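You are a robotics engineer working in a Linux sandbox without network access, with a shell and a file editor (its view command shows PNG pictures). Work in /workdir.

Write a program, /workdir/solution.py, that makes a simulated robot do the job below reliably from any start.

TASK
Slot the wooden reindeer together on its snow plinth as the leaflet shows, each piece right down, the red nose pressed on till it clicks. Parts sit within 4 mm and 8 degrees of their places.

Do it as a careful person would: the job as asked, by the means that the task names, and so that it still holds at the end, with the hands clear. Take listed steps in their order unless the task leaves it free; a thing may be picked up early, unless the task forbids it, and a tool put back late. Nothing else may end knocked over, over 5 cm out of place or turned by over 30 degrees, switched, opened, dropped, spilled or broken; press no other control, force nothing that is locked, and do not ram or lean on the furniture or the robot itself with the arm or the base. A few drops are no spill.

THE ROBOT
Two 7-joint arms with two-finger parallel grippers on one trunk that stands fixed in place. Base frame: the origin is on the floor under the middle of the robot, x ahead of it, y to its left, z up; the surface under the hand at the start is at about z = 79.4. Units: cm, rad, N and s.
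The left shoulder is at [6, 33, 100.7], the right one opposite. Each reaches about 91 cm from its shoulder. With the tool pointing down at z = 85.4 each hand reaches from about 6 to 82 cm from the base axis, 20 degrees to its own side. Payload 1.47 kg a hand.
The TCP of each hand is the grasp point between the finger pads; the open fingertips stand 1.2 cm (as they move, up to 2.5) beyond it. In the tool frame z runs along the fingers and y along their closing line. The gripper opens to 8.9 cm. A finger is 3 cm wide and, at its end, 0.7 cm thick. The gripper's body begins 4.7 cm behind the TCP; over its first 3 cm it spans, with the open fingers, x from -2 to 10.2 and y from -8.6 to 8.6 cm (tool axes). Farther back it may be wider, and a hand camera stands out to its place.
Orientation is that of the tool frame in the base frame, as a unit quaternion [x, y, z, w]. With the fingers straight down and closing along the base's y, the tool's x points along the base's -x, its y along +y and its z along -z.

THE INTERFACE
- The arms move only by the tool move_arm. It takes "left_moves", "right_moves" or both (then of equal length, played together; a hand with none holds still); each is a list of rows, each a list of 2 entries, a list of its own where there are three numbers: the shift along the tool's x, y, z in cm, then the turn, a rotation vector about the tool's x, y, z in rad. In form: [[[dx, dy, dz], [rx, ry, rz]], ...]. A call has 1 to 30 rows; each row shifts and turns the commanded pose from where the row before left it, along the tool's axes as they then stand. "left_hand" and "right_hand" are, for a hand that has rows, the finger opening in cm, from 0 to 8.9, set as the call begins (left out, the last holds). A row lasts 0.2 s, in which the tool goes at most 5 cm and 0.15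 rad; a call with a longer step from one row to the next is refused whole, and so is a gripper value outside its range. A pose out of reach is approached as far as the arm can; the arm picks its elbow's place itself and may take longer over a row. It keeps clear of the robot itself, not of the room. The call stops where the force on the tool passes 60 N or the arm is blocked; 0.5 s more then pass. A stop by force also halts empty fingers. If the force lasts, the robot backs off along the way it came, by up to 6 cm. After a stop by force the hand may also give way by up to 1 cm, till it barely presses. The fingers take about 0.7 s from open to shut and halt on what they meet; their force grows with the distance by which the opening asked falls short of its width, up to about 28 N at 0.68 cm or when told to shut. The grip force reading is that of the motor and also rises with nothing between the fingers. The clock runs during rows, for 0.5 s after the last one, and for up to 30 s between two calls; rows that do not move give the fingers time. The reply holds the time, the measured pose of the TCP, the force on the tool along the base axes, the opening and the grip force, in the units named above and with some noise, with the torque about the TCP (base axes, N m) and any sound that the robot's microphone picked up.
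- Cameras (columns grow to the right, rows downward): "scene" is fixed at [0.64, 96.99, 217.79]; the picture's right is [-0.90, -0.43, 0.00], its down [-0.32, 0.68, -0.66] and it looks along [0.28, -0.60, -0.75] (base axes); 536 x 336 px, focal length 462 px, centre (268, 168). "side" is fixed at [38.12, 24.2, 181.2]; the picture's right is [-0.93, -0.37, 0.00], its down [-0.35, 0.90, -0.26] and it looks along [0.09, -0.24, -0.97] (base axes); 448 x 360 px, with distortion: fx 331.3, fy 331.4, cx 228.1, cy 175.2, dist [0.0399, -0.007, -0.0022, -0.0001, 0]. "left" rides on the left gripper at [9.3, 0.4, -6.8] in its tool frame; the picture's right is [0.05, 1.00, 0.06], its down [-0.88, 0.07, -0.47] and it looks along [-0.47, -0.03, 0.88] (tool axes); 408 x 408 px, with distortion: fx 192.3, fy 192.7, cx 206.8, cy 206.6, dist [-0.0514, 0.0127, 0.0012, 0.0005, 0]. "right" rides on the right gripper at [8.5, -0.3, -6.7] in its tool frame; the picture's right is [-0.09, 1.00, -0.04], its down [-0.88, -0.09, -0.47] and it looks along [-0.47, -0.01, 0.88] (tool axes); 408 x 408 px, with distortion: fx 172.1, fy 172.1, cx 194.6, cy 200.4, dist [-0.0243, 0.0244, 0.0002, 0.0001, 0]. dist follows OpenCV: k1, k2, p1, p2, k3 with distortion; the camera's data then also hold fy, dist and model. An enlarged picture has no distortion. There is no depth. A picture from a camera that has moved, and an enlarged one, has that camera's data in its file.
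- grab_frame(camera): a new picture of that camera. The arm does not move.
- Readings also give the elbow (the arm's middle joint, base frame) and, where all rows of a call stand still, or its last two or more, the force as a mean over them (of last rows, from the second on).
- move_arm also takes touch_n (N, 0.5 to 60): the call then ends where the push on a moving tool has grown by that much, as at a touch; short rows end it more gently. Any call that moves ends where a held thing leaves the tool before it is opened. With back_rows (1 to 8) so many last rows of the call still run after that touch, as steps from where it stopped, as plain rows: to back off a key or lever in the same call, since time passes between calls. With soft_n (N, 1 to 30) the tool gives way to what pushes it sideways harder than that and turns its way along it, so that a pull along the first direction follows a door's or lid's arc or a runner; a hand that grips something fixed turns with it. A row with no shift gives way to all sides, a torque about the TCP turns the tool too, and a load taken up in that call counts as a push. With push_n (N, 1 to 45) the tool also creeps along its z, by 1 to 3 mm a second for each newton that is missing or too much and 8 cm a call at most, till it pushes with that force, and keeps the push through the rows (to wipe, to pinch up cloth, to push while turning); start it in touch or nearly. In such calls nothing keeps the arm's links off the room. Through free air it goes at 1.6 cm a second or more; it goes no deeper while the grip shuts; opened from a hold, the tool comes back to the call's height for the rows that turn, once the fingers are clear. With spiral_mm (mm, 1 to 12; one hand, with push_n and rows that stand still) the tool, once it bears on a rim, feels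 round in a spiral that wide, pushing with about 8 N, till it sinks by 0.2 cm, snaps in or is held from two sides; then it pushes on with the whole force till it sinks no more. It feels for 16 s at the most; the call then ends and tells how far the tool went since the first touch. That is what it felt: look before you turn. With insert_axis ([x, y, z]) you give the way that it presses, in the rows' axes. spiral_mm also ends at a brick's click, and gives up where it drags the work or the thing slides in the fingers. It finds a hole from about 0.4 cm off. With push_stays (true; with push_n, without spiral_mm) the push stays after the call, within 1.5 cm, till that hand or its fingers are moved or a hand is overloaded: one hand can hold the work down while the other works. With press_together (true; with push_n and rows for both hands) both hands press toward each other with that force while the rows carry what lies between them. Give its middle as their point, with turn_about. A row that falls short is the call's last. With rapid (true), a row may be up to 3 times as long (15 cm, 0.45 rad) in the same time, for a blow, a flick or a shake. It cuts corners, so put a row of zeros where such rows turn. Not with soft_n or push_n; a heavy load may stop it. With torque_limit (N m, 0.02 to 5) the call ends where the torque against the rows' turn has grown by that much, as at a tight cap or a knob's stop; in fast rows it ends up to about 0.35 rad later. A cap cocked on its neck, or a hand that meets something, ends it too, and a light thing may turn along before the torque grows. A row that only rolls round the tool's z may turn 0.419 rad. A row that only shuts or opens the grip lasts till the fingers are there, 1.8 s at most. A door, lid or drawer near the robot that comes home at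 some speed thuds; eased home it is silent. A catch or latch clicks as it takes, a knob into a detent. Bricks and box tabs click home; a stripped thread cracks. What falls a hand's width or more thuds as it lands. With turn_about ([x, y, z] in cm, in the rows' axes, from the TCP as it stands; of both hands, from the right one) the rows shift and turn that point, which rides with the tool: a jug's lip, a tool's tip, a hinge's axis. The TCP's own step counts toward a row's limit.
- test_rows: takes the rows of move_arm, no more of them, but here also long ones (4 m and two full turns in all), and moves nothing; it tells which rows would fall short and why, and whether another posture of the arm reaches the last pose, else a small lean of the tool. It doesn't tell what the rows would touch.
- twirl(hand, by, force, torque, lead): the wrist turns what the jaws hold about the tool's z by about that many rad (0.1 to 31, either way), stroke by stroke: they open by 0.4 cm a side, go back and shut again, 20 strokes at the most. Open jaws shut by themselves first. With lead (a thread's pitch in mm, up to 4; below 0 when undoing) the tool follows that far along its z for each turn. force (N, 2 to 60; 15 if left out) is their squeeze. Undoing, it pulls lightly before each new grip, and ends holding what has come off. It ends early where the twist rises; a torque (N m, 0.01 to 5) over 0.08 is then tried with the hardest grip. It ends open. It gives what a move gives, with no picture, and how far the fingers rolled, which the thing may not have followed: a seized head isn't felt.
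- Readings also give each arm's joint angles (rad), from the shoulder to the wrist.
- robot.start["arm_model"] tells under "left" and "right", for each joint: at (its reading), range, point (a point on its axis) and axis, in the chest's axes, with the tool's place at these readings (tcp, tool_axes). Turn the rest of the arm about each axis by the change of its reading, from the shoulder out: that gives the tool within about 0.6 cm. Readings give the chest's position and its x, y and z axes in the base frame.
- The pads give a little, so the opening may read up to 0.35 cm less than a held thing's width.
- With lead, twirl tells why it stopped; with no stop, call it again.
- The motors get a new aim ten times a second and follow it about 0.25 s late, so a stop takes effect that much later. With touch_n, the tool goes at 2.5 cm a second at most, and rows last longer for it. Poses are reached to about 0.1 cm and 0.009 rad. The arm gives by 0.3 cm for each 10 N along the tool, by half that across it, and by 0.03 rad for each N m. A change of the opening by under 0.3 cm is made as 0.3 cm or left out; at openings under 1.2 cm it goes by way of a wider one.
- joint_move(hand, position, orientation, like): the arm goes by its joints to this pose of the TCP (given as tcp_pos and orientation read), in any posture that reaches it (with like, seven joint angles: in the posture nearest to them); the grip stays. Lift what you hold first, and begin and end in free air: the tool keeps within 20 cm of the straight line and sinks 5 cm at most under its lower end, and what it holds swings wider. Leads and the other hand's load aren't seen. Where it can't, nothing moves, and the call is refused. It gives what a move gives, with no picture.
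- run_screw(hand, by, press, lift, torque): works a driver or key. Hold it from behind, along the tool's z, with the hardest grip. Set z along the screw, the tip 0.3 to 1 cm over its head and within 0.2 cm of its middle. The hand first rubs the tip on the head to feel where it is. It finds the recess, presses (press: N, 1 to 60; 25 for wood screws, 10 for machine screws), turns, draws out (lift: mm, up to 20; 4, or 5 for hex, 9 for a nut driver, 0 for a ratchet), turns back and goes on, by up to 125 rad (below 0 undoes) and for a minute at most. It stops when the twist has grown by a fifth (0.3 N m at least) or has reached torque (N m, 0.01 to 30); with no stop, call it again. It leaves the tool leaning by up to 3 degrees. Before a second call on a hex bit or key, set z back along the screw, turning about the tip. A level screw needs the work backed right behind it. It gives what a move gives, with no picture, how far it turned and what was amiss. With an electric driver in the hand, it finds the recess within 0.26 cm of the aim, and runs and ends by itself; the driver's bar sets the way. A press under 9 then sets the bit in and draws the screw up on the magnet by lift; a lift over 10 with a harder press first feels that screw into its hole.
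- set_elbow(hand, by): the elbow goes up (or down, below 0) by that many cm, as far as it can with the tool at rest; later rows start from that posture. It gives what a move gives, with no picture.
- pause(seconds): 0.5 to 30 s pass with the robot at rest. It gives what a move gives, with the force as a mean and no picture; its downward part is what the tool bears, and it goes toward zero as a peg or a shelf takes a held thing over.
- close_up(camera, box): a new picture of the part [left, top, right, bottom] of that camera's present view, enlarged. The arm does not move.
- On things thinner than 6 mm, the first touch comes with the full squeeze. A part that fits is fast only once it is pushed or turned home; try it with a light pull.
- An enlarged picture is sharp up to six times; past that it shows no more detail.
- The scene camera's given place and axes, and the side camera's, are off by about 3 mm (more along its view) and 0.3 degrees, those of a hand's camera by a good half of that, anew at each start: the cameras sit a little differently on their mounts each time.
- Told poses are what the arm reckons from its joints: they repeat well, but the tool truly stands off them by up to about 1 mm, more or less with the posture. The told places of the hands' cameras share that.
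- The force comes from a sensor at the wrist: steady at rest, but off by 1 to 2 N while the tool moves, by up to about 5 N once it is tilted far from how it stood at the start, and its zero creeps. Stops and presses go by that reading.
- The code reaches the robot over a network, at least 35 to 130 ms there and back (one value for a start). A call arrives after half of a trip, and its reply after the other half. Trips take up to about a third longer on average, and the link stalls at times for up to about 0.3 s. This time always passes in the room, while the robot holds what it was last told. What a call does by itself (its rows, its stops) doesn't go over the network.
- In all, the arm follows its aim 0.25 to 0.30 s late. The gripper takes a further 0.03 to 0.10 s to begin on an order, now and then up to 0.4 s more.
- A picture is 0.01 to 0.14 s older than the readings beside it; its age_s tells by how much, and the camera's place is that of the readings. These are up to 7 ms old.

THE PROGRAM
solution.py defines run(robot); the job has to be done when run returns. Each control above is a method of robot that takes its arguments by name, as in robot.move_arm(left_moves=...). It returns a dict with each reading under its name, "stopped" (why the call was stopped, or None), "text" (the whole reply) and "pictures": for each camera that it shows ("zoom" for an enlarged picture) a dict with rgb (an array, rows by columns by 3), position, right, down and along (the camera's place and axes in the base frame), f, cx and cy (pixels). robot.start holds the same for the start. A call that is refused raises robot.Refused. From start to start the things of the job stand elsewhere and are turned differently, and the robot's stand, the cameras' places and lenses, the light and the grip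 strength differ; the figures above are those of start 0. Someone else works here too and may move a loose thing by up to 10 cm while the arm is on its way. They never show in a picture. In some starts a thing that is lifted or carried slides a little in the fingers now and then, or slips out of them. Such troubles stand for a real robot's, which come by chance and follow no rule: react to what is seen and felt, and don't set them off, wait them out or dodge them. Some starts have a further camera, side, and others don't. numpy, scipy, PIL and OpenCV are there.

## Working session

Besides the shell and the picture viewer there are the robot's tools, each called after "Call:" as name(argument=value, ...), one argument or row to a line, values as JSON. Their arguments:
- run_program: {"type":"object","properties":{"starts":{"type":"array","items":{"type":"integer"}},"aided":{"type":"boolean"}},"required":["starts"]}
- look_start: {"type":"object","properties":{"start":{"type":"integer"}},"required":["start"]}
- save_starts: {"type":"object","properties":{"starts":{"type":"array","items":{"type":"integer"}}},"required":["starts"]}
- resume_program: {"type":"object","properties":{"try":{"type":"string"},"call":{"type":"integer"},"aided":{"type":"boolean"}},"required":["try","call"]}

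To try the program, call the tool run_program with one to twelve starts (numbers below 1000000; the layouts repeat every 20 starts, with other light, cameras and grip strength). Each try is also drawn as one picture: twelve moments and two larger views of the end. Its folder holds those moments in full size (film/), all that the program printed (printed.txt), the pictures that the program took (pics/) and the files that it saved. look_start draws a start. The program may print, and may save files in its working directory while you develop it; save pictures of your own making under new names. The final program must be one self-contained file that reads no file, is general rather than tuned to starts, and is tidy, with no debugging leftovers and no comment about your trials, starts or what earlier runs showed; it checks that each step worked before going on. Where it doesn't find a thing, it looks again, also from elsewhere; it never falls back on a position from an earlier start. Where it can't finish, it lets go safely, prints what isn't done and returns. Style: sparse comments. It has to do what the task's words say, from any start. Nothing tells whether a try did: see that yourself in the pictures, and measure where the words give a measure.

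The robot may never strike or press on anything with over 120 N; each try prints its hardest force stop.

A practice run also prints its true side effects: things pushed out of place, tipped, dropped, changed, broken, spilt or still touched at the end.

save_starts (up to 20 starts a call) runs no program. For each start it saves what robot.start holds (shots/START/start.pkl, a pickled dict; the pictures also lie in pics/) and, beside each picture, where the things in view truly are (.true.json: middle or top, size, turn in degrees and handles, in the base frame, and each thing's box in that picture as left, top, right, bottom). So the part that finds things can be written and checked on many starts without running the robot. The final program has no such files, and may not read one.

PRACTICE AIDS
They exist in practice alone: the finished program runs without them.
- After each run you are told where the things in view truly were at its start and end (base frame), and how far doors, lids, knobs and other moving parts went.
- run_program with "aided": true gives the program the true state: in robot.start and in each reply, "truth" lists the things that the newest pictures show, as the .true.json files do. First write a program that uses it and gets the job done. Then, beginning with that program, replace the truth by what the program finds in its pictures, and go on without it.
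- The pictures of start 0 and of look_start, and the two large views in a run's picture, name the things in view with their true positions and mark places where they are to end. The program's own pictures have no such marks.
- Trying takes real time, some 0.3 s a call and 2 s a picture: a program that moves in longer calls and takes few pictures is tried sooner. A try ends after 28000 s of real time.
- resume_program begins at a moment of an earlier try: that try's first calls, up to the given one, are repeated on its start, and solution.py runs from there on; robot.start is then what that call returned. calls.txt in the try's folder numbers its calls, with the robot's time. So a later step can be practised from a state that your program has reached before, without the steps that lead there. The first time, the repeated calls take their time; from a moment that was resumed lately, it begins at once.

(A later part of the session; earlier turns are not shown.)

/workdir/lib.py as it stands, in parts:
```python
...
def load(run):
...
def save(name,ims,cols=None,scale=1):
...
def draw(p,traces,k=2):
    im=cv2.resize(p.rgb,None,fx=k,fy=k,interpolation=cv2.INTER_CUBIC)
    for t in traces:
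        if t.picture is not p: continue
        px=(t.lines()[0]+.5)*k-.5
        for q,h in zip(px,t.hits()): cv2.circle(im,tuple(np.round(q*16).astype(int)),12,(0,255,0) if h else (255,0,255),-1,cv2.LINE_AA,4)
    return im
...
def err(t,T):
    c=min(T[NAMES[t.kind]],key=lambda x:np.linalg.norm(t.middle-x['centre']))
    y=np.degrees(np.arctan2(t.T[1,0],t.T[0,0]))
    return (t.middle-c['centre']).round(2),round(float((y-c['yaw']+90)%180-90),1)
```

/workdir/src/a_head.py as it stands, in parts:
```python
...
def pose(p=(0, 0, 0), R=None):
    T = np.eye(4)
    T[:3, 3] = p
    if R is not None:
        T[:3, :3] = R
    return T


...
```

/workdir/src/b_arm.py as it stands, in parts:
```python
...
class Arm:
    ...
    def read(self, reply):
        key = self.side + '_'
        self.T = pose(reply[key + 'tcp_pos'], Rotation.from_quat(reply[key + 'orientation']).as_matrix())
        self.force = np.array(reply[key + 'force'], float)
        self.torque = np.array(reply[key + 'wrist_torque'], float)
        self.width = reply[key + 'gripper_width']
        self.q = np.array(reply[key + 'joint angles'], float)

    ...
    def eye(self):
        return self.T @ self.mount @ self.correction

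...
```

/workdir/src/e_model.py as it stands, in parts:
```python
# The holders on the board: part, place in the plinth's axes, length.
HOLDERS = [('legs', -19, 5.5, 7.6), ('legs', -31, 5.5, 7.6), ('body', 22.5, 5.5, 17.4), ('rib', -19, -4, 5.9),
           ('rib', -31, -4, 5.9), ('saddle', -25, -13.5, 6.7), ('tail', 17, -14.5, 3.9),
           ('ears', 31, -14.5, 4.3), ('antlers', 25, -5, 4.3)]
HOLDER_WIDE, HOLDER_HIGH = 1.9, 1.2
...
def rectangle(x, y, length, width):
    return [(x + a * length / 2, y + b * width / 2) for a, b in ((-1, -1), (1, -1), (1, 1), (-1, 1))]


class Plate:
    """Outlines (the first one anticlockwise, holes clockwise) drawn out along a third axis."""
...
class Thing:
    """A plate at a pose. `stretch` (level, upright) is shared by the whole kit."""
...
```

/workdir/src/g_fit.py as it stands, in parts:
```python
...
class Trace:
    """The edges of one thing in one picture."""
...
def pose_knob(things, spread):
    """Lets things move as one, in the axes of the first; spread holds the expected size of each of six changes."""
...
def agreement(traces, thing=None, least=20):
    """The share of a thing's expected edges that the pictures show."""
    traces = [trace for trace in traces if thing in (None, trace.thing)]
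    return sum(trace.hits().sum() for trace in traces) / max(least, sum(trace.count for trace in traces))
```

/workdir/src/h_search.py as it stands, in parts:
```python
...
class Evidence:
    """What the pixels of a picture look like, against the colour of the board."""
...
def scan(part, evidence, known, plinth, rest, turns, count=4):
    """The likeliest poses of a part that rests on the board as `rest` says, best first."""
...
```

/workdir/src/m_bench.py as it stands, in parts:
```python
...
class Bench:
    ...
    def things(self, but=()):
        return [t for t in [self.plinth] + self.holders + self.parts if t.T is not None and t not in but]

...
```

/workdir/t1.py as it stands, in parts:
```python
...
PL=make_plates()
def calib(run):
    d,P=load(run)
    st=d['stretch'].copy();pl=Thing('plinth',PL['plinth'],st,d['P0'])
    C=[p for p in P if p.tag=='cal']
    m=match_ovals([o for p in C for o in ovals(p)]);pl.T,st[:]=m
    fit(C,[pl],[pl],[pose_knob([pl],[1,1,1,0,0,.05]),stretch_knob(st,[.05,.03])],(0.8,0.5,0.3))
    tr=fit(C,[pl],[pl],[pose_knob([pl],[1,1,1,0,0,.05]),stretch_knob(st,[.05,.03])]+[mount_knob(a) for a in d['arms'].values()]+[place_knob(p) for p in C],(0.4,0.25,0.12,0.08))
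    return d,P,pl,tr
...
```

```bash
cd /workdir && cat src/g_fit.py src/h_search.py src/m_bench.py
```

```text
# ---------------------------------------------------------------- fitting shapes to pictures

def sample(image, pixels):
    pixels = np.asarray(pixels, np.float32)
    grid = pixels.reshape(len(pixels), -1, 2)
    values = cv2.remap(image, grid[..., 0], grid[..., 1], cv2.INTER_LINEAR, borderMode=cv2.BORDER_REPLICATE)
    return values.reshape(pixels.shape[:-1] + image.shape[2:])


def ramp(value, zero, one):
    return np.clip((value - zero) / (one - zero), 0, 1)


def tint(rgb):
    """Brightness, red over green and green over blue, as logarithms."""
    log = np.log(rgb + 10.0)
    return np.stack([np.log(rgb.mean(-1) + 10.0), log[..., 0] - log[..., 1], log[..., 1] - log[..., 2]], -1)


def in_sight(picture, points, things):
    eye = picture.T[:3, 3]
    seen = picture.inside(picture.project(points), 3)
    for thing in things:
        seen[seen] = ~thing.hides(eye, points[seen])
    for T, opening in picture.hands:
        seen[seen] = ~hand_hides(T, opening, eye, points[seen])
    return seen


class Trace:
    """The edges of one thing in one picture."""

    def __init__(self, picture, thing, things):
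        self.picture, self.thing = picture, thing
        plate, A = thing.plate, thing.A
        eye = apply(np.linalg.inv(A), picture.T[:3, 3])
        self.pixel = max((thing.middle - picture.T[:3, 3]) @ picture.T[:3, 2], 5.0) / picture.f
        points, tangents, outward, face, clear = plate.edges(eye)
        seen = in_sight(picture, apply(A, points + 0.04 * clear), things)
        across = points * [1, 1, -1]
        self.points, self.tangents, self.outward = points, tangents, outward
        pixels, normals = self.lines()
        band = ((picture.project(apply(A, across)) - pixels) * normals).sum(1)
        # contrast: 1 where the dark cut lies inside, -1 where it lies outside, 0 where only the face shows
        contrast = np.where(face > 0, np.where(band > 1.0, -1, 0), 1) * plate.dark_cut
        seen &= (face > 0) | (np.abs(band) > 2.5) | (tangents[:, 2] > 0.5)
        self.points, self.tangents, self.outward = points[seen], tangents[seen], outward[seen]
        self.contrast, self.count = contrast[seen], int(seen.sum())
        self.weight, self.found, self.normals = np.zeros(self.count), pixels[seen], normals[seen]
        inner = plate.face_points(eye)
        self.inner = inner[in_sight(picture, apply(A, inner), things)]

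    def lines(self):
        A, project = self.thing.A, self.picture.project
        pixels = project(apply(A, self.points))
        normals = unit(project(apply(A, self.points + 0.01 * self.tangents)) - pixels)[:, ::-1] * [1, -1]
        away = project(apply(A, self.points + 0.01 * self.outward)) - pixels
        return pixels, normals * np.where((normals * away).sum(1) < 0, -1, 1)[:, None]

    def search(self, reach):
        """Looks for each edge point within `reach` cm of where it is expected."""
        pixels, self.normals = self.lines()
        reach = max(reach / self.pixel, 2.5)
        offsets = np.arange(-np.ceil(reach) - 3, np.ceil(reach) + 3.1, 0.5)
        image = self.picture.smooth
        profile = sample(image, pixels[:, None] + offsets[:, None] * self.normals[:, None])
        slope = 2 * gaussian_filter1d(profile, 1.2, axis=1, order=1)
        contrast = self.contrast[:, None]
        colourful = np.sqrt(slope.mean(2) ** 2 + 6 * slope.var(2))
        slope = np.where(contrast == 0, colourful, contrast * slope.mean(2))
        inside, outside = np.roll(profile, 4, 1), np.roll(profile, -4, 1)
        step = contrast * np.log((outside.max(2) + 6) / (inside.max(2) + 6))
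        likely = np.where(contrast == 0, 1.0, ramp(step, -0.1, 0.5))
        if len(self.inner) >= 4:
            colour = np.median(tint(sample(image, self.picture.project(apply(self.thing.A, self.inner)))), axis=0)
            spread = np.r_[0.8, 0.12 + 0.35 * np.abs(colour[1:])]
            like = np.exp(-0.5 * (((tint(inside) - colour) / spread) ** 2).sum(2))
            likely = likely * np.where(contrast <= 0, like, 1.0)
        peak = (slope > np.roll(slope, 1, 1)) & (slope >= np.roll(slope, -1, 1)) & (np.abs(offsets) <= reach)
        merit = peak * likely * np.sqrt(ramp(slope / (profile.mean(2) + 25), 0.02, 0.16))
        k = np.clip((merit * np.exp(-0.7 * (offsets / reach) ** 2)).argmax(1), 1, len(offsets) - 2)
        n = np.arange(self.count)
        a, b, c = slope[n, k - 1], slope[n, k], slope[n, k + 1]
        offset = offsets[k] + 0.25 * np.clip((c - a) / np.maximum(2 * b - a - c, 1e-6), -1, 1)
        self.found, self.weight = pixels + offset[:, None] * self.normals, merit[n, k]

    def misses(self):
        pixels = self.picture.project(apply(self.thing.A, self.points))
        return ((pixels - self.found) * self.normals).sum(1) * self.pixel

    def hits(self):
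        return (np.abs(self.misses()) < max(0.06, 1.1 * self.pixel)) & (self.weight > 0.2)


def pose_knob(things, spread):
    """Lets things move as one, in the axes of the first; spread holds the expected size of each of six changes."""
    base = things[0].T.copy()
    offsets = [inverse(base) @ thing.T for thing in things]

    def put(x):
        moved = base @ pose(x[:3], rot(x[3:]))
        for thing, offset in zip(things, offsets):
            thing.T = moved @ offset
    return put, np.array(spread, float)


def stretch_knob(stretch, spread):
    base = stretch.copy()

    def put(x):
        stretch[:] = base + x
    return put, np.array(spread, float)


def mount_knob(arm):
    def put(x):
        arm.correction = pose(x[:3], rot(x[3:]))
    return put, np.array([0.2, 0.2, 0.25, 0.003, 0.003, 0.003])


def place_knob(picture, spread=0.06):
    """The arm's own error at the moment of one picture."""
    def put(x):
        picture.offset = x
    return put, np.full(3, spread)


def fit(pictures, targets, things, knobs, reaches=(0.5, 0.3, 0.15, 0.08)):
    """Turns the knobs until the targets' edges lie on those in the pictures. Returns the traces."""
    spread = np.concatenate([s for _, s in knobs])
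    cuts = np.cumsum([len(s) for _, s in knobs])[:-1]
    x, traces = np.zeros(len(spread)), []

    def misses(values):
        for (put, _), part in zip(knobs, np.split(values * spread, cuts)):
            put(part)
        return np.concatenate([trace.misses() for trace in traces])

    for reach in reaches:
        traces = [Trace(picture, target, things) for picture in pictures for target in targets]
        traces = [trace for trace in traces if trace.count >= 5]
        if not traces:
            break
        for trace in traces:
            trace.search(reach)
        trust = np.concatenate([t.weight * min(1, 50 / t.count) / (0.03 ** 2 + t.pixel ** 2) for t in traces])
        width = np.concatenate([np.full(t.count, max(reach / 4, 0.8 * t.pixel)) for t in traces])
        base = misses(x)
        J = np.column_stack([(misses(x + step) - base) / 0.01 if s else 0 * base
                             for step, s in zip(0.01 * np.eye(len(x)), spread)])
        change = np.zeros(len(x))
        for ease in (3, 2, 1.4, 1, 1, 1):
            w = trust / (1 + ((base + J @ change) / (ease * width)) ** 2) ** 1.5
            change = -np.linalg.solve(J.T @ (J * w[:, None]) + np.eye(len(x)), J.T @ (w * base) + x)
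        x = x + change
        misses(x)
    return traces


def agreement(traces, thing=None, least=20):
    """The share of a thing's expected edges that the pictures show."""
    traces = [trace for trace in traces if thing in (None, trace.thing)]
    return sum(trace.hits().sum() for trace in traces) / max(least, sum(trace.count for trace in traces))


# ---------------------------------------------------------------- searching for parts

def silhouette(picture, thing, mask):
    points = thing.outline()
    if ((points - picture.T[:3, 3]) @ picture.T[:3, 2]).min() > 1:
        a, b = np.split(np.round(picture.project(points)).astype(np.int32), 2)
        for polygon in [a, b, *np.stack([a, b, np.roll(b, 1, 0), np.roll(a, 1, 0)], 1)]:
            cv2.fillPoly(mask, [polygon], 1)


class Evidence:
    """What the pixels of a picture look like, against the colour of the board."""

    def __init__(self, picture, plinth):
        self.picture = picture
        u, v = np.meshgrid(np.arange(*BOARD[:2], 0.5), np.arange(*BOARD[2:], 0.5))
        pixels = picture.project(plinth.at(np.c_[u.ravel(), v.ravel(), 0 * u.ravel()]))
        pixels = pixels[picture.inside(pixels)]
        colours = tint(cv2.GaussianBlur(picture.smooth, (0, 0), 0.6))
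        board = sample(colours, pixels) if len(pixels) > 50 else colours.reshape(-1, 3)
        light, red, yellow = np.moveaxis(colours - np.median(board, axis=0), 2, 0)
        self.red = ramp(red - 0.5 * np.abs(yellow), 0.35, 0.6)
        self.dark = ramp(light, -0.35, -0.8) * (1 - self.red)
        self.wood = ramp(red + yellow, 0.22, 0.42) * (1 - self.red)
        self.pale = np.maximum(ramp(light, 0.05, 0.3), ramp(red + yellow, 0.05, 0.2)) * ramp(red + yellow, 0.6, 0.4)
        coarse = np.stack(np.meshgrid(*(np.linspace(0, n - 1, 51) for n in picture.size)), -1).reshape(-1, 2)
        far = picture.T[:3, 3] + 60 * picture.rays(coarse)
        hidden = sum(hand_hides(T, opening, picture.T[:3, 3], far) for T, opening in picture.hands) + np.zeros(51 * 51)
        self.hidden = cv2.resize(hidden.reshape(51, 51), tuple(picture.size)) > 0.01

    def layers(self, kind, known):
        """Votes for cut edge, face and empty, and the weight of each pixel."""
        mask = self.hidden.astype(np.uint8)
        for thing in known:
            silhouette(self.picture, thing, mask)
        open_to = 1 - cv2.dilate(mask, np.ones((3, 3), np.uint8))
        face = {'saddle': self.red, 'nose': self.red, 'tail': 0.45 + 0.55 * self.pale}.get(kind, self.wood)
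        solid = np.maximum(face, 0.7 * self.dark)
        votes = [2 * self.dark - 1 + 0.3 * face * (1 - self.dark), 2.2 * solid - 1.2, -solid, 0 * face + 1]
        return cv2.GaussianBlur((np.dstack(votes) * open_to[..., None]).astype(np.float32), (0, 0), 0.8)


def scan(part, evidence, known, plinth, rest, turns, count=4):
    """The likeliest poses of a part that rests on the board as `rest` says, best first."""
    cell, low, size = 0.25, np.array([-50.0, -30.0]), (400, 192)
    plate, to_board = part.plate, rest @ part.shaping
    lying = abs(to_board[2, 2]) > 0.5
    top = plate.half * np.sign(to_board[2, 2]) if lying else 0.0
    ring = plate.points + 0.9 * plate.normals
    ring = ring[~plate.covers(ring) & ~plate.covers(ring + 0.4 * plate.normals)]
    groups = [plate.points[:0] if lying else plate.points[plate.normals[:, 1] > 0.5], plate.inner,
              ring if lying else ring[:0]]
    groups = [g[::max(1, len(g) // 45)] for g in groups]
    groups = [apply(to_board, np.c_[g, np.full(len(g), top)]) for g in groups]
    layers = [e.layers(part.kind, known) for e in evidence]
    slices = {}
    for level in np.unique(np.round(np.vstack(groups)[:, 2] / cell)):
        total = np.zeros(size[::-1] + (4,), np.float32)
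        for e, layer in zip(evidence, layers):
            K = np.array([[e.picture.f, 0, e.picture.centre[0]], [0, e.picture.f, e.picture.centre[1]], [0, 0, 1]])
            M = inverse(e.picture.T) @ plinth.T
            H = K @ np.column_stack([M[:3, 0] * cell, M[:3, 1] * cell, apply(M, [*low, level * cell])])
            total += cv2.warpPerspective(layer, H, size, flags=cv2.INTER_LINEAR | cv2.WARP_INVERSE_MAP)
        slices[level] = np.pad(np.moveaxis(total[..., :3] / (total[..., 3:] + 0.7), 2, 0), ((0, 0), (90, 90), (90, 90)))
    scores = np.zeros((len(turns),) + size[::-1], np.float32)
    for score, turn in zip(scores, turns):
        for layer, group in enumerate(groups):
            for i, j, level in np.round(group @ rot(UP * turn).T / cell).astype(int):
                score += slices[level][layer, 90 + j:90 + j + size[1], 90 + i:90 + i + size[0]] / len(group)
    poses = []
    for _ in range(count):
        k, j, i = np.unravel_index(scores.argmax(), scores.shape)
        poses.append((scores[k, j, i], plinth.T @ pose([*(low + cell * np.array([i, j])), 0], rot(UP * turns[k])) @ rest))
        scores[np.cos(turns - turns[k]) > 0.9, max(j - 4, 0):j + 5, max(i - 4, 0):i + 5] = -9
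    return poses


# ---------------------------------------------------------------- getting about

class Bench:
    """What is known of the workplace, and how the hands get about in it."""

    def __init__(self, robot):
        self.robot = robot
        self.left, self.right = self.arms = Arm(robot, 'left'), Arm(robot, 'right')
        self.left.other, self.right.other = self.right, self.left
        self.stretch = np.ones(2)
        self.plates = make_plates()
        self.plinth = Thing('plinth', self.plates['plinth'], self.stretch)
        self.holders, self.parts = [], []
        self.held = {}

    @property
    def level(self):
        return self.plinth.T[2, 3]

    def things(self, but=()):
        return [t for t in [self.plinth] + self.holders + self.parts if t.T is not None and t not in but]

    def obstacles(self, but=()):
        u, high = (v.ravel() for v in np.meshgrid(np.arange(-38, 39, 1.5), np.arange(0, 30, 1.5)))
        leaflet = self.plinth.at(np.c_[u, 12 + 0.5 * high, high])
        carried = [part for part, _ in self.held.values()]
        return np.vstack([leaflet] + [t.cloud() for t in self.things([*but, *carried])])

    def lowest(self, arm, T):
        low = hand_lowest(T, 0.0)
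        if arm in self.held:
            part, grasp = self.held[arm]
            low = min(low, apply(T @ grasp @ inverse(part.T), part.outline())[:, 2].min())
        return low

    def ceiling(self, arm, start, goal):
        """The height that clears everything near the straight way between two poses."""
        unknown = not self.parts or any(part.T is None for part in self.parts)
        top = self.level + (13.5 if unknown else 2.0) * self.stretch[1]
        a, way = start[:2, 3], goal[:2, 3] - start[:2, 3]
        for thing in self.things([part for part, _ in self.held.values()]):
            points = thing.outline()
            along = np.clip((points[:, :2] - a) @ way / max(way @ way, 1e-6), 0, 1)
            near = np.linalg.norm(points[:, :2] - a - along[:, None] * way, axis=1) < 17
            top = max(top, points[near, 2].max(initial=top))
        return top + 2.5

    def travel(self, arm, goal, opening=None, rest=0):
        """Up, across and down to goal. Tells whether the hand got there."""
        ceiling = self.ceiling(arm, arm.T, goal)
        first, last = (shifted(T, UP * max(0, ceiling - self.lowest(arm, T))) for T in (arm.T, goal))
        if apart(first, arm.T)[0] > 0.3:
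            arm.move(first)
        if arm.reaches(last, goal):
            direct = apart(last, goal)[0] < 0.3
            arm.move(goal if direct else last, opening=opening, rest=rest if direct else 0, step=4.8, turn=0.145)
            if direct or apart(arm.T, last)[0] > 2:
                return apart(arm.T, goal)[0] < 1
        else:
            first, last = (shifted(T, UP * max(0, ceiling + 6 - self.lowest(arm, T))) for T in (arm.T, goal))
            arm.move(first, opening=opening)
            if not arm.jump(last):
                return False
        arm.move(goal, rest=rest)
        return apart(arm.T, goal)[0] < 1

    def vantage(self, arm, points, eye):
        """A tool pose that has the camera at eye and the points in view, or None."""
        sight, best = unit(points.mean(0) - eye), (np.inf, None)
        limit = 0.94 * min(arm.lens['rgb'].shape[:2]) / 2 / arm.lens['f']
        for turn in (0.0, 0.5, -0.4, 1.0, 1.5):
            upright = pointing(-UP, heading(np.pi + arm.out * turn))
            axis = upright @ unit([-0.35, 0, 1])
            swing = unit(np.cross(axis, sight)) * np.arccos(np.clip(axis @ sight, -1, 1))
            for share in (0.0, 0.35, 0.7, 1.0):
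                R = rot(swing * share) @ upright
                T = pose(eye - R @ arm.mount[:3, 3], R)
                seen = apply(inverse(T @ arm.mount), points)
                lost = (np.abs(seen[:, :2]).max(1) > limit * seen[:, 2]) | hand_hides(T, 8.9, eye, points)
                cost = 6 * lost.mean() + 0.15 * abs(turn) + 0.1 * share
                if lost.mean() < 0.3 and cost + 0.1 < best[0] and self.lowest(arm, T) > self.ceiling(arm, T, T) - 1:
                    cost += arm.chain.posture(T)[1]
                    if cost < best[0]:
                        best = (cost, T)
        return best[1]

    def view_from(self, arm, points, eye):
        """Brings the camera to eye, or as near to it as is comfortable."""
        easy = arm.chain.shoulder * [0, 0.6, 0] + [34, 0, self.level + 36]
        for share in (0.0, 0.2, 0.45, 0.7, 1.0):
            T = self.vantage(arm, points, eye + share * (easy - eye))
            if T is not None and self.travel(arm, T, 8.9, rest=2):
                print('DBG view', arm.side, share, T[:3, 3], T[:3, 2], arm.q)
                return
        raise Trouble('the %s hand finds no place to look from' % arm.side)

    def patch(self, u, v, high):
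        grid = np.meshgrid(np.linspace(*u, 4), np.linspace(*v, 3), [0, high])
        return self.plinth.at(np.stack(grid, -1).reshape(-1, 3))

    def find_plinth(self):
        found = [oval for data in self.robot.start['pictures'].values() for oval in ovals(Picture(data))]
        high = max(arm.T[2, 3] for arm in self.arms)
        for x, y in ((38, 22), (46, 16), (32, 16), (52, 30)):
            for arm in sorted(self.arms, key=lambda a: a.out * a.T[1, 3]):
                arm.jump(pose([x, arm.out * y, high], pointing(-UP, heading(np.pi))))
            if match_ovals(found) is None:
                for camera in self.robot.start['pictures']:
                    found += ovals(Picture(self.robot.grab_frame(camera=camera)['pictures'][camera]))
            if match_ovals(found) is not None:
                self.plinth.T, self.stretch[:] = match_ovals(found)
                return
        raise Trouble('the plinth was not found')
```

```bash
cd /workdir && cat dev.py ex.py lib.py util.py t1.py; nproc; free -g
```

```text
import pickle, time
np.set_printoptions(precision=2, suppress=True, linewidth=200)
LOG = []
def keep(p, tag, **kw):
    LOG.append(dict(jpg=cv2.imencode('.png', p.rgb)[1], f=p.f, centre=p.centre, told=p.told, side=p.arm.side if p.arm else None, hands=p.hands, tag=tag, **kw)); return p
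def dump(**kw):
    pickle.dump(dict(log=LOG, **kw), open('log.pkl', 'wb'))
def truth(r):
    T = {}
    for t in r['truth']: T.setdefault(t['name'], []).append(t)
    return T
def arms(robot):
    L, R = Arm(robot, 'left'), Arm(robot, 'right'); L.other, R.other = R, L
    return L, R
def down(yaw, lean=0.0): return pointing(-UP, heading(yaw)) @ rot([0, -lean, 0])
def run(robot):
    b = Bench(robot); b.find_plinth(); P = b.plinth; P0 = P.T.copy()
    top = P.outline()
    for a in b.arms:
        s = -a.out
        b.view_from(a, top, P.at([s * 2, -9, 26])); keep(a.look(top, 0.8), 'cal')
        R = pointing(-UP, P.T[:3, 0] * -s)
        print(b.travel(a, pose(P.at([s * 3, -2, 27]) - R @ a.mount[:3, 3], R), rest=2), a.q); keep(a.look(top, 0.8), 'cal')
        zone = b.patch((-36, -15), (-16, 8), 6) if a is b.left else b.patch((8, 37), (-19, 8), 6)
        for e in ([s * 24, -8, 38], [s * 12, -24, 32], [s * 36, -24, 32]):
            b.view_from(a, zone, P.at(e)); keep(a.look(zone, 1.0), 'survey')
        b.view_from(a, top, P.at([s * 24, -19, 22])); keep(a.look(top, 0.8), 'cal')
    dump(P0=P0, stretch=b.stretch, truth=b.left.play([STILL]).get('truth'), mounts={a.side: a.mount for a in b.arms})
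import glob
for _f in ['a_head','c_pic','b_arm']+sorted(x[4:-3] for x in glob.glob('src/[d-z]_*.py')):
    exec(compile(open(f'src/{_f}.py').read(),f'src/{_f}.py','exec'))
from util import *
import time
np.set_printoptions(precision=3,suppress=True,linewidth=200)
class FakeArm:
    def __init__(s,side): s.side=side; s.correction=np.eye(4); s.out=1 if side=='left' else -1
def load(run):
    d=pickle.load(open(glob.glob(f'runs/{run}/log.pkl')[0],'rb'))
    arms={s:FakeArm(s) for s in('left','right')};P=[]
    for z in d['log']:
        T=z['told']
        p=Picture(dict(rgb=cv2.imdecode(z['jpg'],1),position=T[:3,3],right=T[:3,0],down=T[:3,1],along=T[:3,2],f=z['f'],cx=z['centre'][0]+.5,cy=z['centre'][1]+.5))
        p.arm=arms.get(z['side']);p.hands=z['hands'];p.tag=z['tag'];p.z=z;P.append(p)
    d['arms']=arms
    return d,P
def save(name,ims,cols=None,scale=1):
    cols=cols or len(ims);rows=[]
    for k in range(0,len(ims),cols):
        r=ims[k:k+cols];H=max(i.shape[0] for i in r)
        rows.append(np.hstack([np.pad(i,((0,H-i.shape[0]),(0,3),(0,0))) for i in r]))
    W=max(r.shape[1] for r in rows)
    im=np.vstack([np.pad(r,((0,3),(0,W-r.shape[1]),(0,0))) for r in rows])[...,::-1]
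    if scale!=1: im=cv2.resize(im,None,fx=scale,fy=scale,interpolation=cv2.INTER_AREA)
    cv2.imwrite(name,im)
def draw(p,traces,k=2):
    im=cv2.resize(p.rgb,None,fx=k,fy=k,interpolation=cv2.INTER_CUBIC)
    for t in traces:
        if t.picture is not p: continue
        px=(t.lines()[0]+.5)*k-.5
        for q,h in zip(px,t.hits()): cv2.circle(im,tuple(np.round(q*16).astype(int)),12,(0,255,0) if h else (255,0,255),-1,cv2.LINE_AA,4)
    return im
NAMES={'legs':'pair of legs','rib':'reindeer rib','saddle':'red saddle','tail':'white tail','ears':'pair of ears','antlers':'pair of antlers','body':'reindeer body','nose':'red nose','plinth':'snow plinth'}
def err(t,T):
    c=min(T[NAMES[t.kind]],key=lambda x:np.linalg.norm(t.middle-x['centre']))
    y=np.degrees(np.arctan2(t.T[1,0],t.T[0,0]))
    return (t.middle-c['centre']).round(2),round(float((y-c['yaw']+90)%180-90),1)
import json,glob,pickle,numpy as np
def things(s):
    th={}
    for f in sorted(glob.glob(f'shots/{s}/pics/*.true.json')):
        for t in json.load(open(f))['things']:
            th[(t['name'],tuple(t['centre']))]=t
    T={}
    for k,t in th.items(): T.setdefault(k[0],[]).append(t)
    return T
def start(s): return pickle.load(open(f'shots/{s}/start.pkl','rb'))
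from lib import *
import sys
PL=make_plates()
def calib(run):
    d,P=load(run)
    st=d['stretch'].copy();pl=Thing('plinth',PL['plinth'],st,d['P0'])
    C=[p for p in P if p.tag=='cal']
    m=match_ovals([o for p in C for o in ovals(p)]);pl.T,st[:]=m
    fit(C,[pl],[pl],[pose_knob([pl],[1,1,1,0,0,.05]),stretch_knob(st,[.05,.03])],(0.8,0.5,0.3))
    tr=fit(C,[pl],[pl],[pose_knob([pl],[1,1,1,0,0,.05]),stretch_knob(st,[.05,.03])]+[mount_knob(a) for a in d['arms'].values()]+[place_knob(p) for p in C],(0.4,0.25,0.12,0.08))
    return d,P,pl,tr
if __name__=='__main__':
  ims=[]
  for s in (1,3,5,6,9,12,14,17):
    t=time.time();d,P,pl,tr=calib(f'007_start{s}');T=things(s)
    print(s,err(pl,T),pl.stretch-[T['reindeer board'][0]['size'][0]/76,T['pair of legs'][0]['size'][2]/11.8],round(agreement(tr),2),[a.correction[:3,3].round(2) for a in d['arms'].values()],np.abs([p.offset for p in P]).max().round(2),round(time.time()-t,1))
    if s in(3,6): ims+=[draw(P[5],tr)[::-1,::-1]]
  save('v/a.png',ims)
2
               total        used        free      shared  buff/cache   available
Mem:               3           0           3           0           0           3
Swap:              0           0           0
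```

```bash
cd /workdir && cat > t0.py <<'E'
from lib import *
d,P=load('007_start5')
save('v/a.png',[p.rgb for p in P if p.tag=='survey'],3)
T=things(5)
for k,v in T.items():
    for t in v: print(k,{a:b for a,b in t.items() if a not in('name','box')})
E
python3 t0.py
```

```text
pair of legs {'centre': [54.5, 25.0, 88.5], 'size': [6.2, 0.6, 11.8], 'yaw': -98.0, 'tilt': 0, 'foot_top_z': [82.6, 94.4]}
pair of legs {'centre': [52.8, 12.6, 88.5], 'size': [6.2, 0.6, 11.8], 'yaw': 132.0, 'tilt': 0, 'foot_top_z': [82.6, 94.4]}
reindeer rib {'centre': [43.8, 26.8, 85.5], 'size': [4.6, 0.6, 5.8], 'yaw': 81.0, 'tilt': 0, 'foot_top_z': [82.6, 88.4]}
reindeer rib {'centre': [41.7, 15.9, 85.5], 'size': [4.6, 0.6, 5.8], 'yaw': 81.0, 'tilt': 0, 'foot_top_z': [82.6, 88.4]}
red saddle {'centre': [35.6, 22.0, 85.8], 'size': [5.4, 0.6, 6.4], 'yaw': 81.0, 'tilt': 0, 'foot_top_z': [82.6, 89.0]}
white tail {'centre': [28.7, -17.8, 85.4], 'size': [2.7, 0.6, 5.6], 'yaw': 81.0, 'tilt': 0, 'foot_top_z': [82.6, 88.2]}
pair of ears {'centre': [26.7, -31.1, 84.4], 'size': [7.7, 0.6, 3.5], 'yaw': 81.0, 'tilt': 0, 'foot_top_z': [82.6, 86.1]}
pair of antlers {'centre': [38.6, -25.3, 87.4], 'size': [11.6, 0.6, 9.6], 'yaw': 98.0, 'tilt': 0, 'foot_top_z': [82.6, 92.2]}
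reindeer body {'centre': [46.5, -28.6, 88.4], 'size': [22.2, 0.6, 11.7], 'yaw': -99.0, 'tilt': 0, 'foot_top_z': [82.6, 94.3]}
red nose {'centre': [25.3, -12.8, 83.5], 'size': [1.9, 1.9, 1.8], 'yaw': -179.0, 'tilt': 0, 'foot_top_z': [82.6, 84.4]}
snow plinth {'centre': [44.9, -3.7, 83.5], 'size': [20.8, 11.5, 1.8], 'yaw': -99.0, 'tilt': 0, 'foot_top_z': [82.6, 84.4]}
reindeer board {'centre': [40.4, -4.0, 82.8], 'size': [73.1, 27.9, 2.3], 'yaw': -99.0, 'tilt': 0, 'foot_top_z': [81.7, 84.0]}
reindeer leaflet {'centre': [69.4, -4.4, 95.3], 'size': [43.2, 19.8, 27.3], 'yaw': -90.0, 'tilt': 0, 'foot_top_z': [81.7, 109.0]}
```

View /workdir/v/a.png

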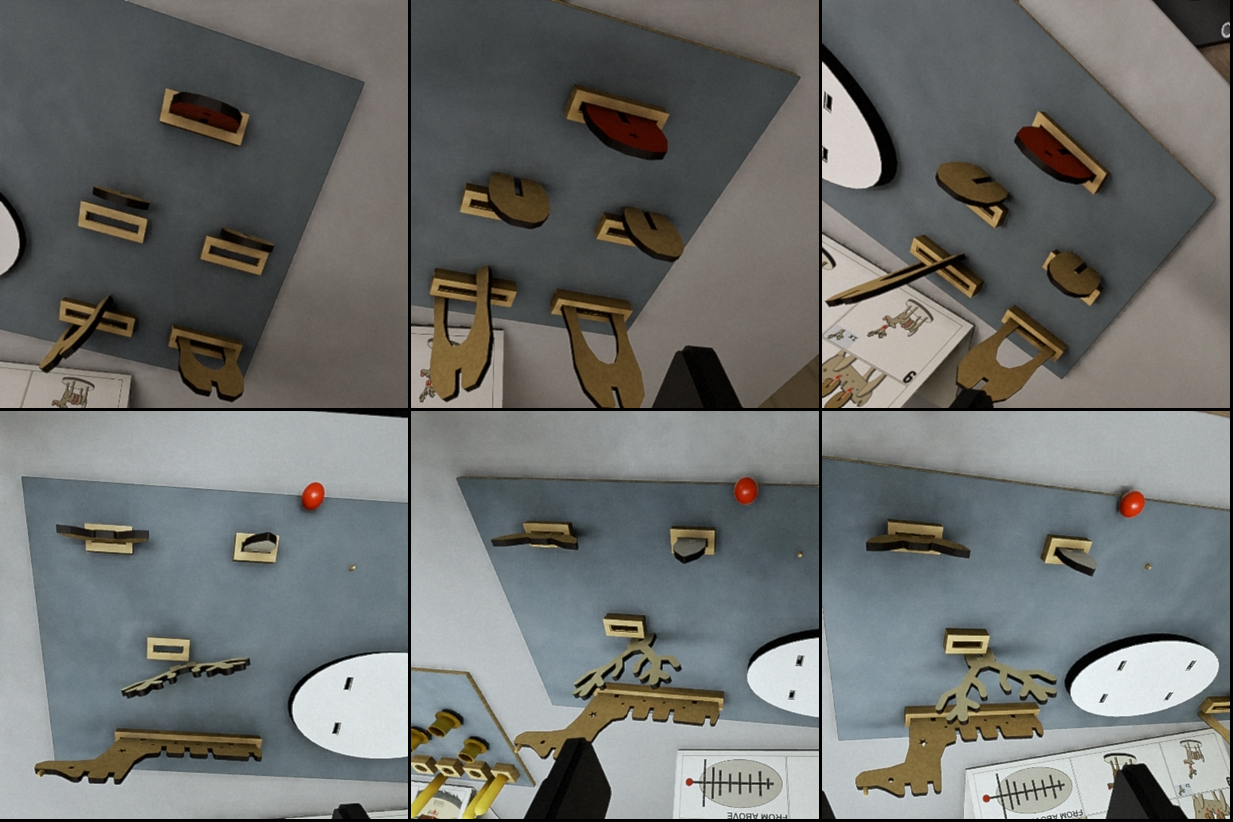

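View /workdir/start0/pics/000_scene.png

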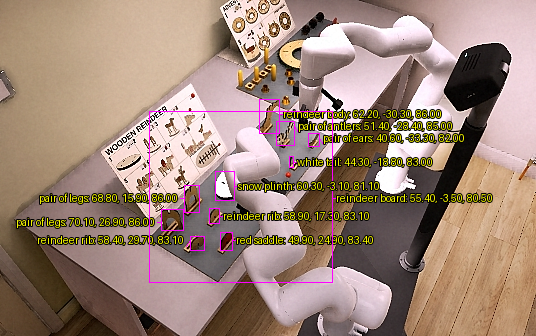

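```bash
cd /workdir && cat rect.py | head -50; cat > t2.py <<'E'
from t1 import *
def holders(pl):
    H=[]
    for kind,u,v,L in HOLDERS:
        p=Plate([rectangle(0,0,L,HOLDER_WIDE),rectangle(0,0,L-1.1,0.8)[::-1]],HOLDER_HIGH,True,0.3);p.dark_cut=0
        H.append(Thing('holder',p,pl.stretch,pl.T@pose([u*pl.stretch[0],v*pl.stretch[0],0])))
    return H
if __name__=='__main__':
  ims=[]
  for s in (5,3):
    d,P,pl,tr=calib(f'007_start{s}');T=things(s);pl.stretch[1]=T['pair of legs'][0]['size'][2]/11.8
    H=holders(pl)
    for p in [P[2],P[8]]:
        ims.append(draw(p,[Trace(p,h,H) for h in H],2))
  save('v/a.png',ims,2)
E
python3 t2.py
```

```text
exec(open('src/a_head.py').read())
import pickle
def proj(c,P):
    d=P-c['position'];z=d@c['along']
    return np.stack([c['cx']+c['f']*(d@c['right'])/z,c['cy']+c['f']*(d@c['down'])/z],-1)
def rect(c,O,a,b,xr,yr,ppc=40,gamma=1.0,grid=1.0,polys=()):
    xs=np.arange(xr[0],xr[1],1/ppc);ys=np.arange(yr[1],yr[0],-1/ppc)
    P=np.array(O)+xs[None,:,None]*np.array(a)+ys[:,None,None]*np.array(b)
    uv=proj(c,P).astype(np.float32)-0.5
    im=cv2.remap(c['rgb'],uv[...,0],uv[...,1],cv2.INTER_CUBIC)
    im=(255*(im/255.)**gamma).astype(np.uint8)
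    ov=im.copy()
    if grid:
      for x in np.arange(np.ceil(xr[0]/grid)*grid,xr[1],grid):
        X=int(round((x-xr[0])*ppc));cv2.line(ov,(X,0),(X,im.shape[0]),(0,255,255),1);cv2.putText(im,'%g'%x,(X+1,10),0,0.35,(0,0,255));cv2.putText(ov,'%g'%x,(X+1,10),0,0.35,(0,0,255))
      for y in np.arange(np.ceil(yr[0]/grid)*grid,yr[1],grid):
        Y=int(round((yr[1]-y)*ppc));cv2.line(ov,(0,Y),(im.shape[1],Y),(0,255,255),1);cv2.putText(im,'%g'%y,(1,Y-1),0,0.35,(0,0,255));cv2.putText(ov,'%g'%y,(1,Y-1),0,0.35,(0,0,255))
    im=cv2.addWeighted(im,0.7,ov,0.3,0)
    for p in polys:
        p=np.array(p);q=np.c_[(p[:,0]-xr[0])*ppc,(yr[1]-p[:,1])*ppc]
        cv2.polylines(im,[np.round(q*16).astype(np.int32)],True,(0,255,0),1,cv2.LINE_AA,4)
    return im
def save(name,ims,cols=None):
    cols=cols or len(ims);rows=[]
    for k in range(0,len(ims),cols):
        r=ims[k:k+cols];H=max(i.shape[0] for i in r)
        rows.append(np.hstack([np.pad(i,((0,H-i.shape[0]),(0,3),(0,0))) for i in r]))
    W=max(r.shape[1] for r in rows)
    cv2.imwrite(name,np.vstack([np.pad(r,((0,3),(0,W-r.shape[1]),(0,0))) for r in rows])[...,::-1])
def old(z):
    T=z['told'];return dict(z,rgb=cv2.imdecode(z['jpg'],1),position=T[:3,3],right=T[:3,0],down=T[:3,1],along=T[:3,2],cx=z['centre'][0]+.5,cy=z['centre'][1]+.5)
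```

View /workdir/v/a.png

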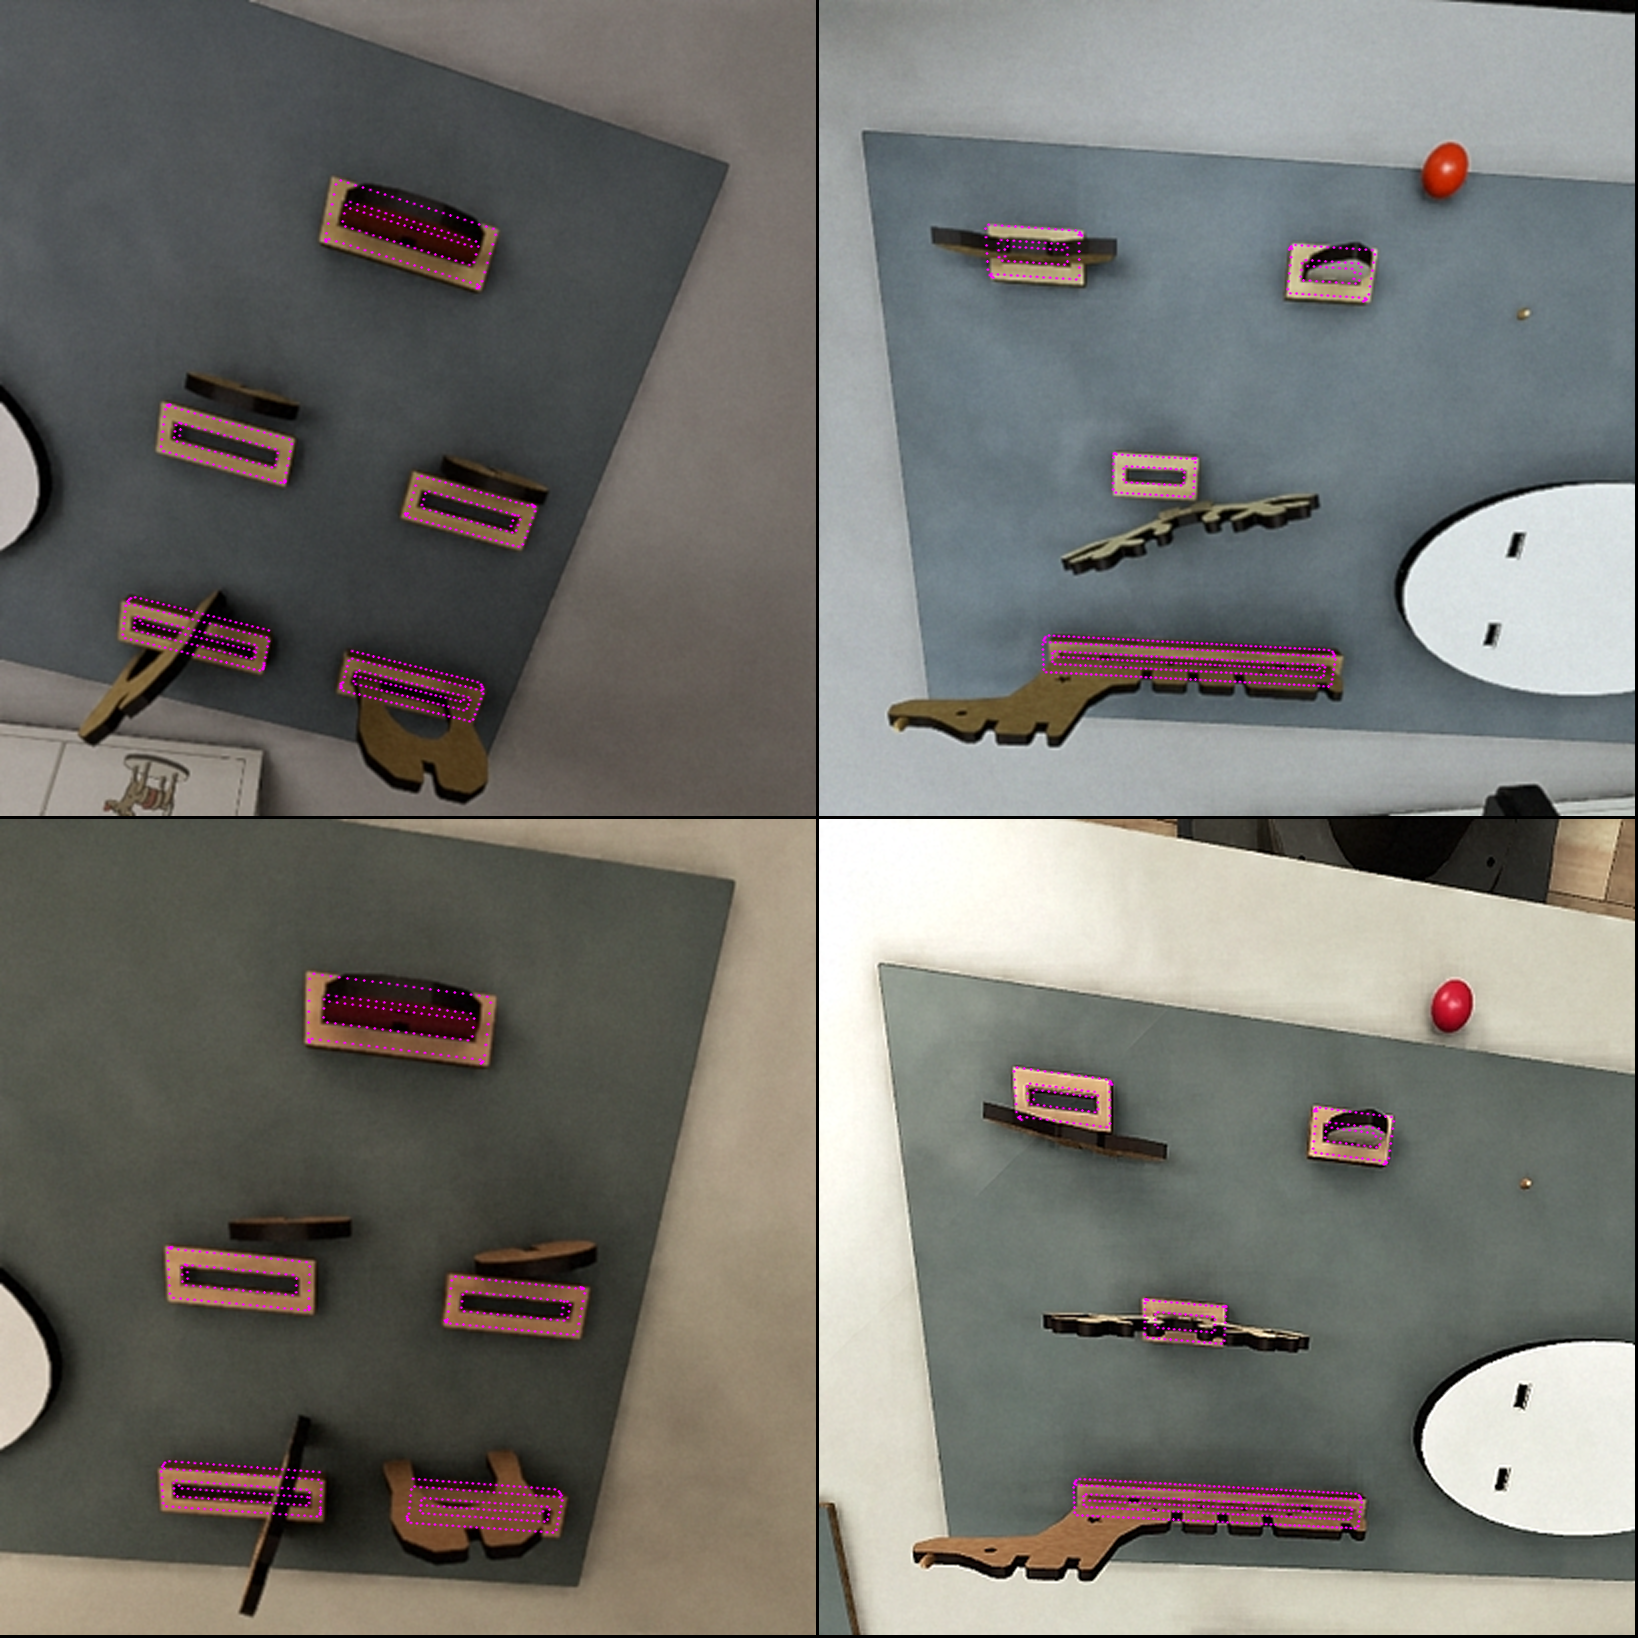

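```bash
cd /workdir && python3 - <<'E'
import re
s=open('src/d_shapes.py').read()
s=s[:s.index('# The holders')]+'''# The holders on the board: place in the board's axes and length.
HOLDERS = [(-19, 5.5, 7.8), (-31, 5.5, 7.8), (22.25, 5.5, 17.9), (-19, -4, 6.0), (-31, -4, 6.0), (-25, -13.5, 6.8),
           (17, -14.5, 4.0), (31, -14.5, 4.4), (25, -5, 4.4)]
HOLDER_WIDE, HOLDER_HIGH = 2.1, 1.2
BOARD = (-37.0, 39.0, -19.0, 10.0)
BOARD_THICK = 0.9


'''
open('src/d_shapes.py','w').write(s)
E
cat > t2.py <<'E'
from t1 import *
def holders(pl):
    H=[]
    for u,v,L in HOLDERS:
        p=Plate([rectangle(0,0,L,HOLDER_WIDE),rectangle(0,0,L-1.3,0.8)[::-1]],HOLDER_HIGH,True,0.3);p.dark_cut=0
        H.append(Thing('holder',p,pl.stretch,pl.T@pose([u*pl.stretch[0],v*pl.stretch[0],0])))
    return H
if __name__=='__main__':
  ims=[]
  for s in map(int,sys.argv[1:]):
    d,P,pl,tr=calib(f'007_start{s}');T=things(s);pl.stretch[1]+=0.025
    H=holders(pl);S=[p for p in P if p.tag=='survey']
    t=time.time();E=[Evidence(p,pl) for p in S];known=[pl]+H
    print('start',s,round(time.time()-t,2))
    alltr=[]
    for kind in ['body','legs','legs','antlers','saddle','rib','rib','ears','tail']:
        t=time.time();part=Thing(kind,PL[kind],pl.stretch)
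        c=scan(part,E,known,pl,np.eye(4),np.radians(np.arange(0,360 if kind=='body' else 180,5.)))
        t1=time.time()-t;out=[]
        for sc,T0 in c:
            part.T=T0
            tr=fit(S,[part],known+[part],[pose_knob([part],[.5,.5,.1,.01,.01,.1])])
            out.append((agreement(tr),sc,part.T,tr))
        best=max(out,key=lambda o:o[0]);part.T=best[2];known.append(part);alltr+=best[3]
        print(kind,[(round(float(o[1]),2),round(float(o[0]),2)) for o in out],err(part,T),round(t1,1),round(time.time()-t,1))
    ims+=[draw(p,alltr,2) for p in S]
  save('v/a.png',ims[:6],3,0.7)
E
python3 t2.py 5 3
```

```text
Traceback (most recent call last):
  File "<stdin>", line 3, in <module>
ValueError: substring not found
Traceback (most recent call last):
  File "/workdir/t2.py", line 12, in <module>
    H=holders(pl);S=[p for p in P if p.tag=='survey']
  File "/workdir/t2.py", line 4, in holders
    for u,v,L in HOLDERS:
        ^^^^^
ValueError: too many values to unpack (expected 3)
```

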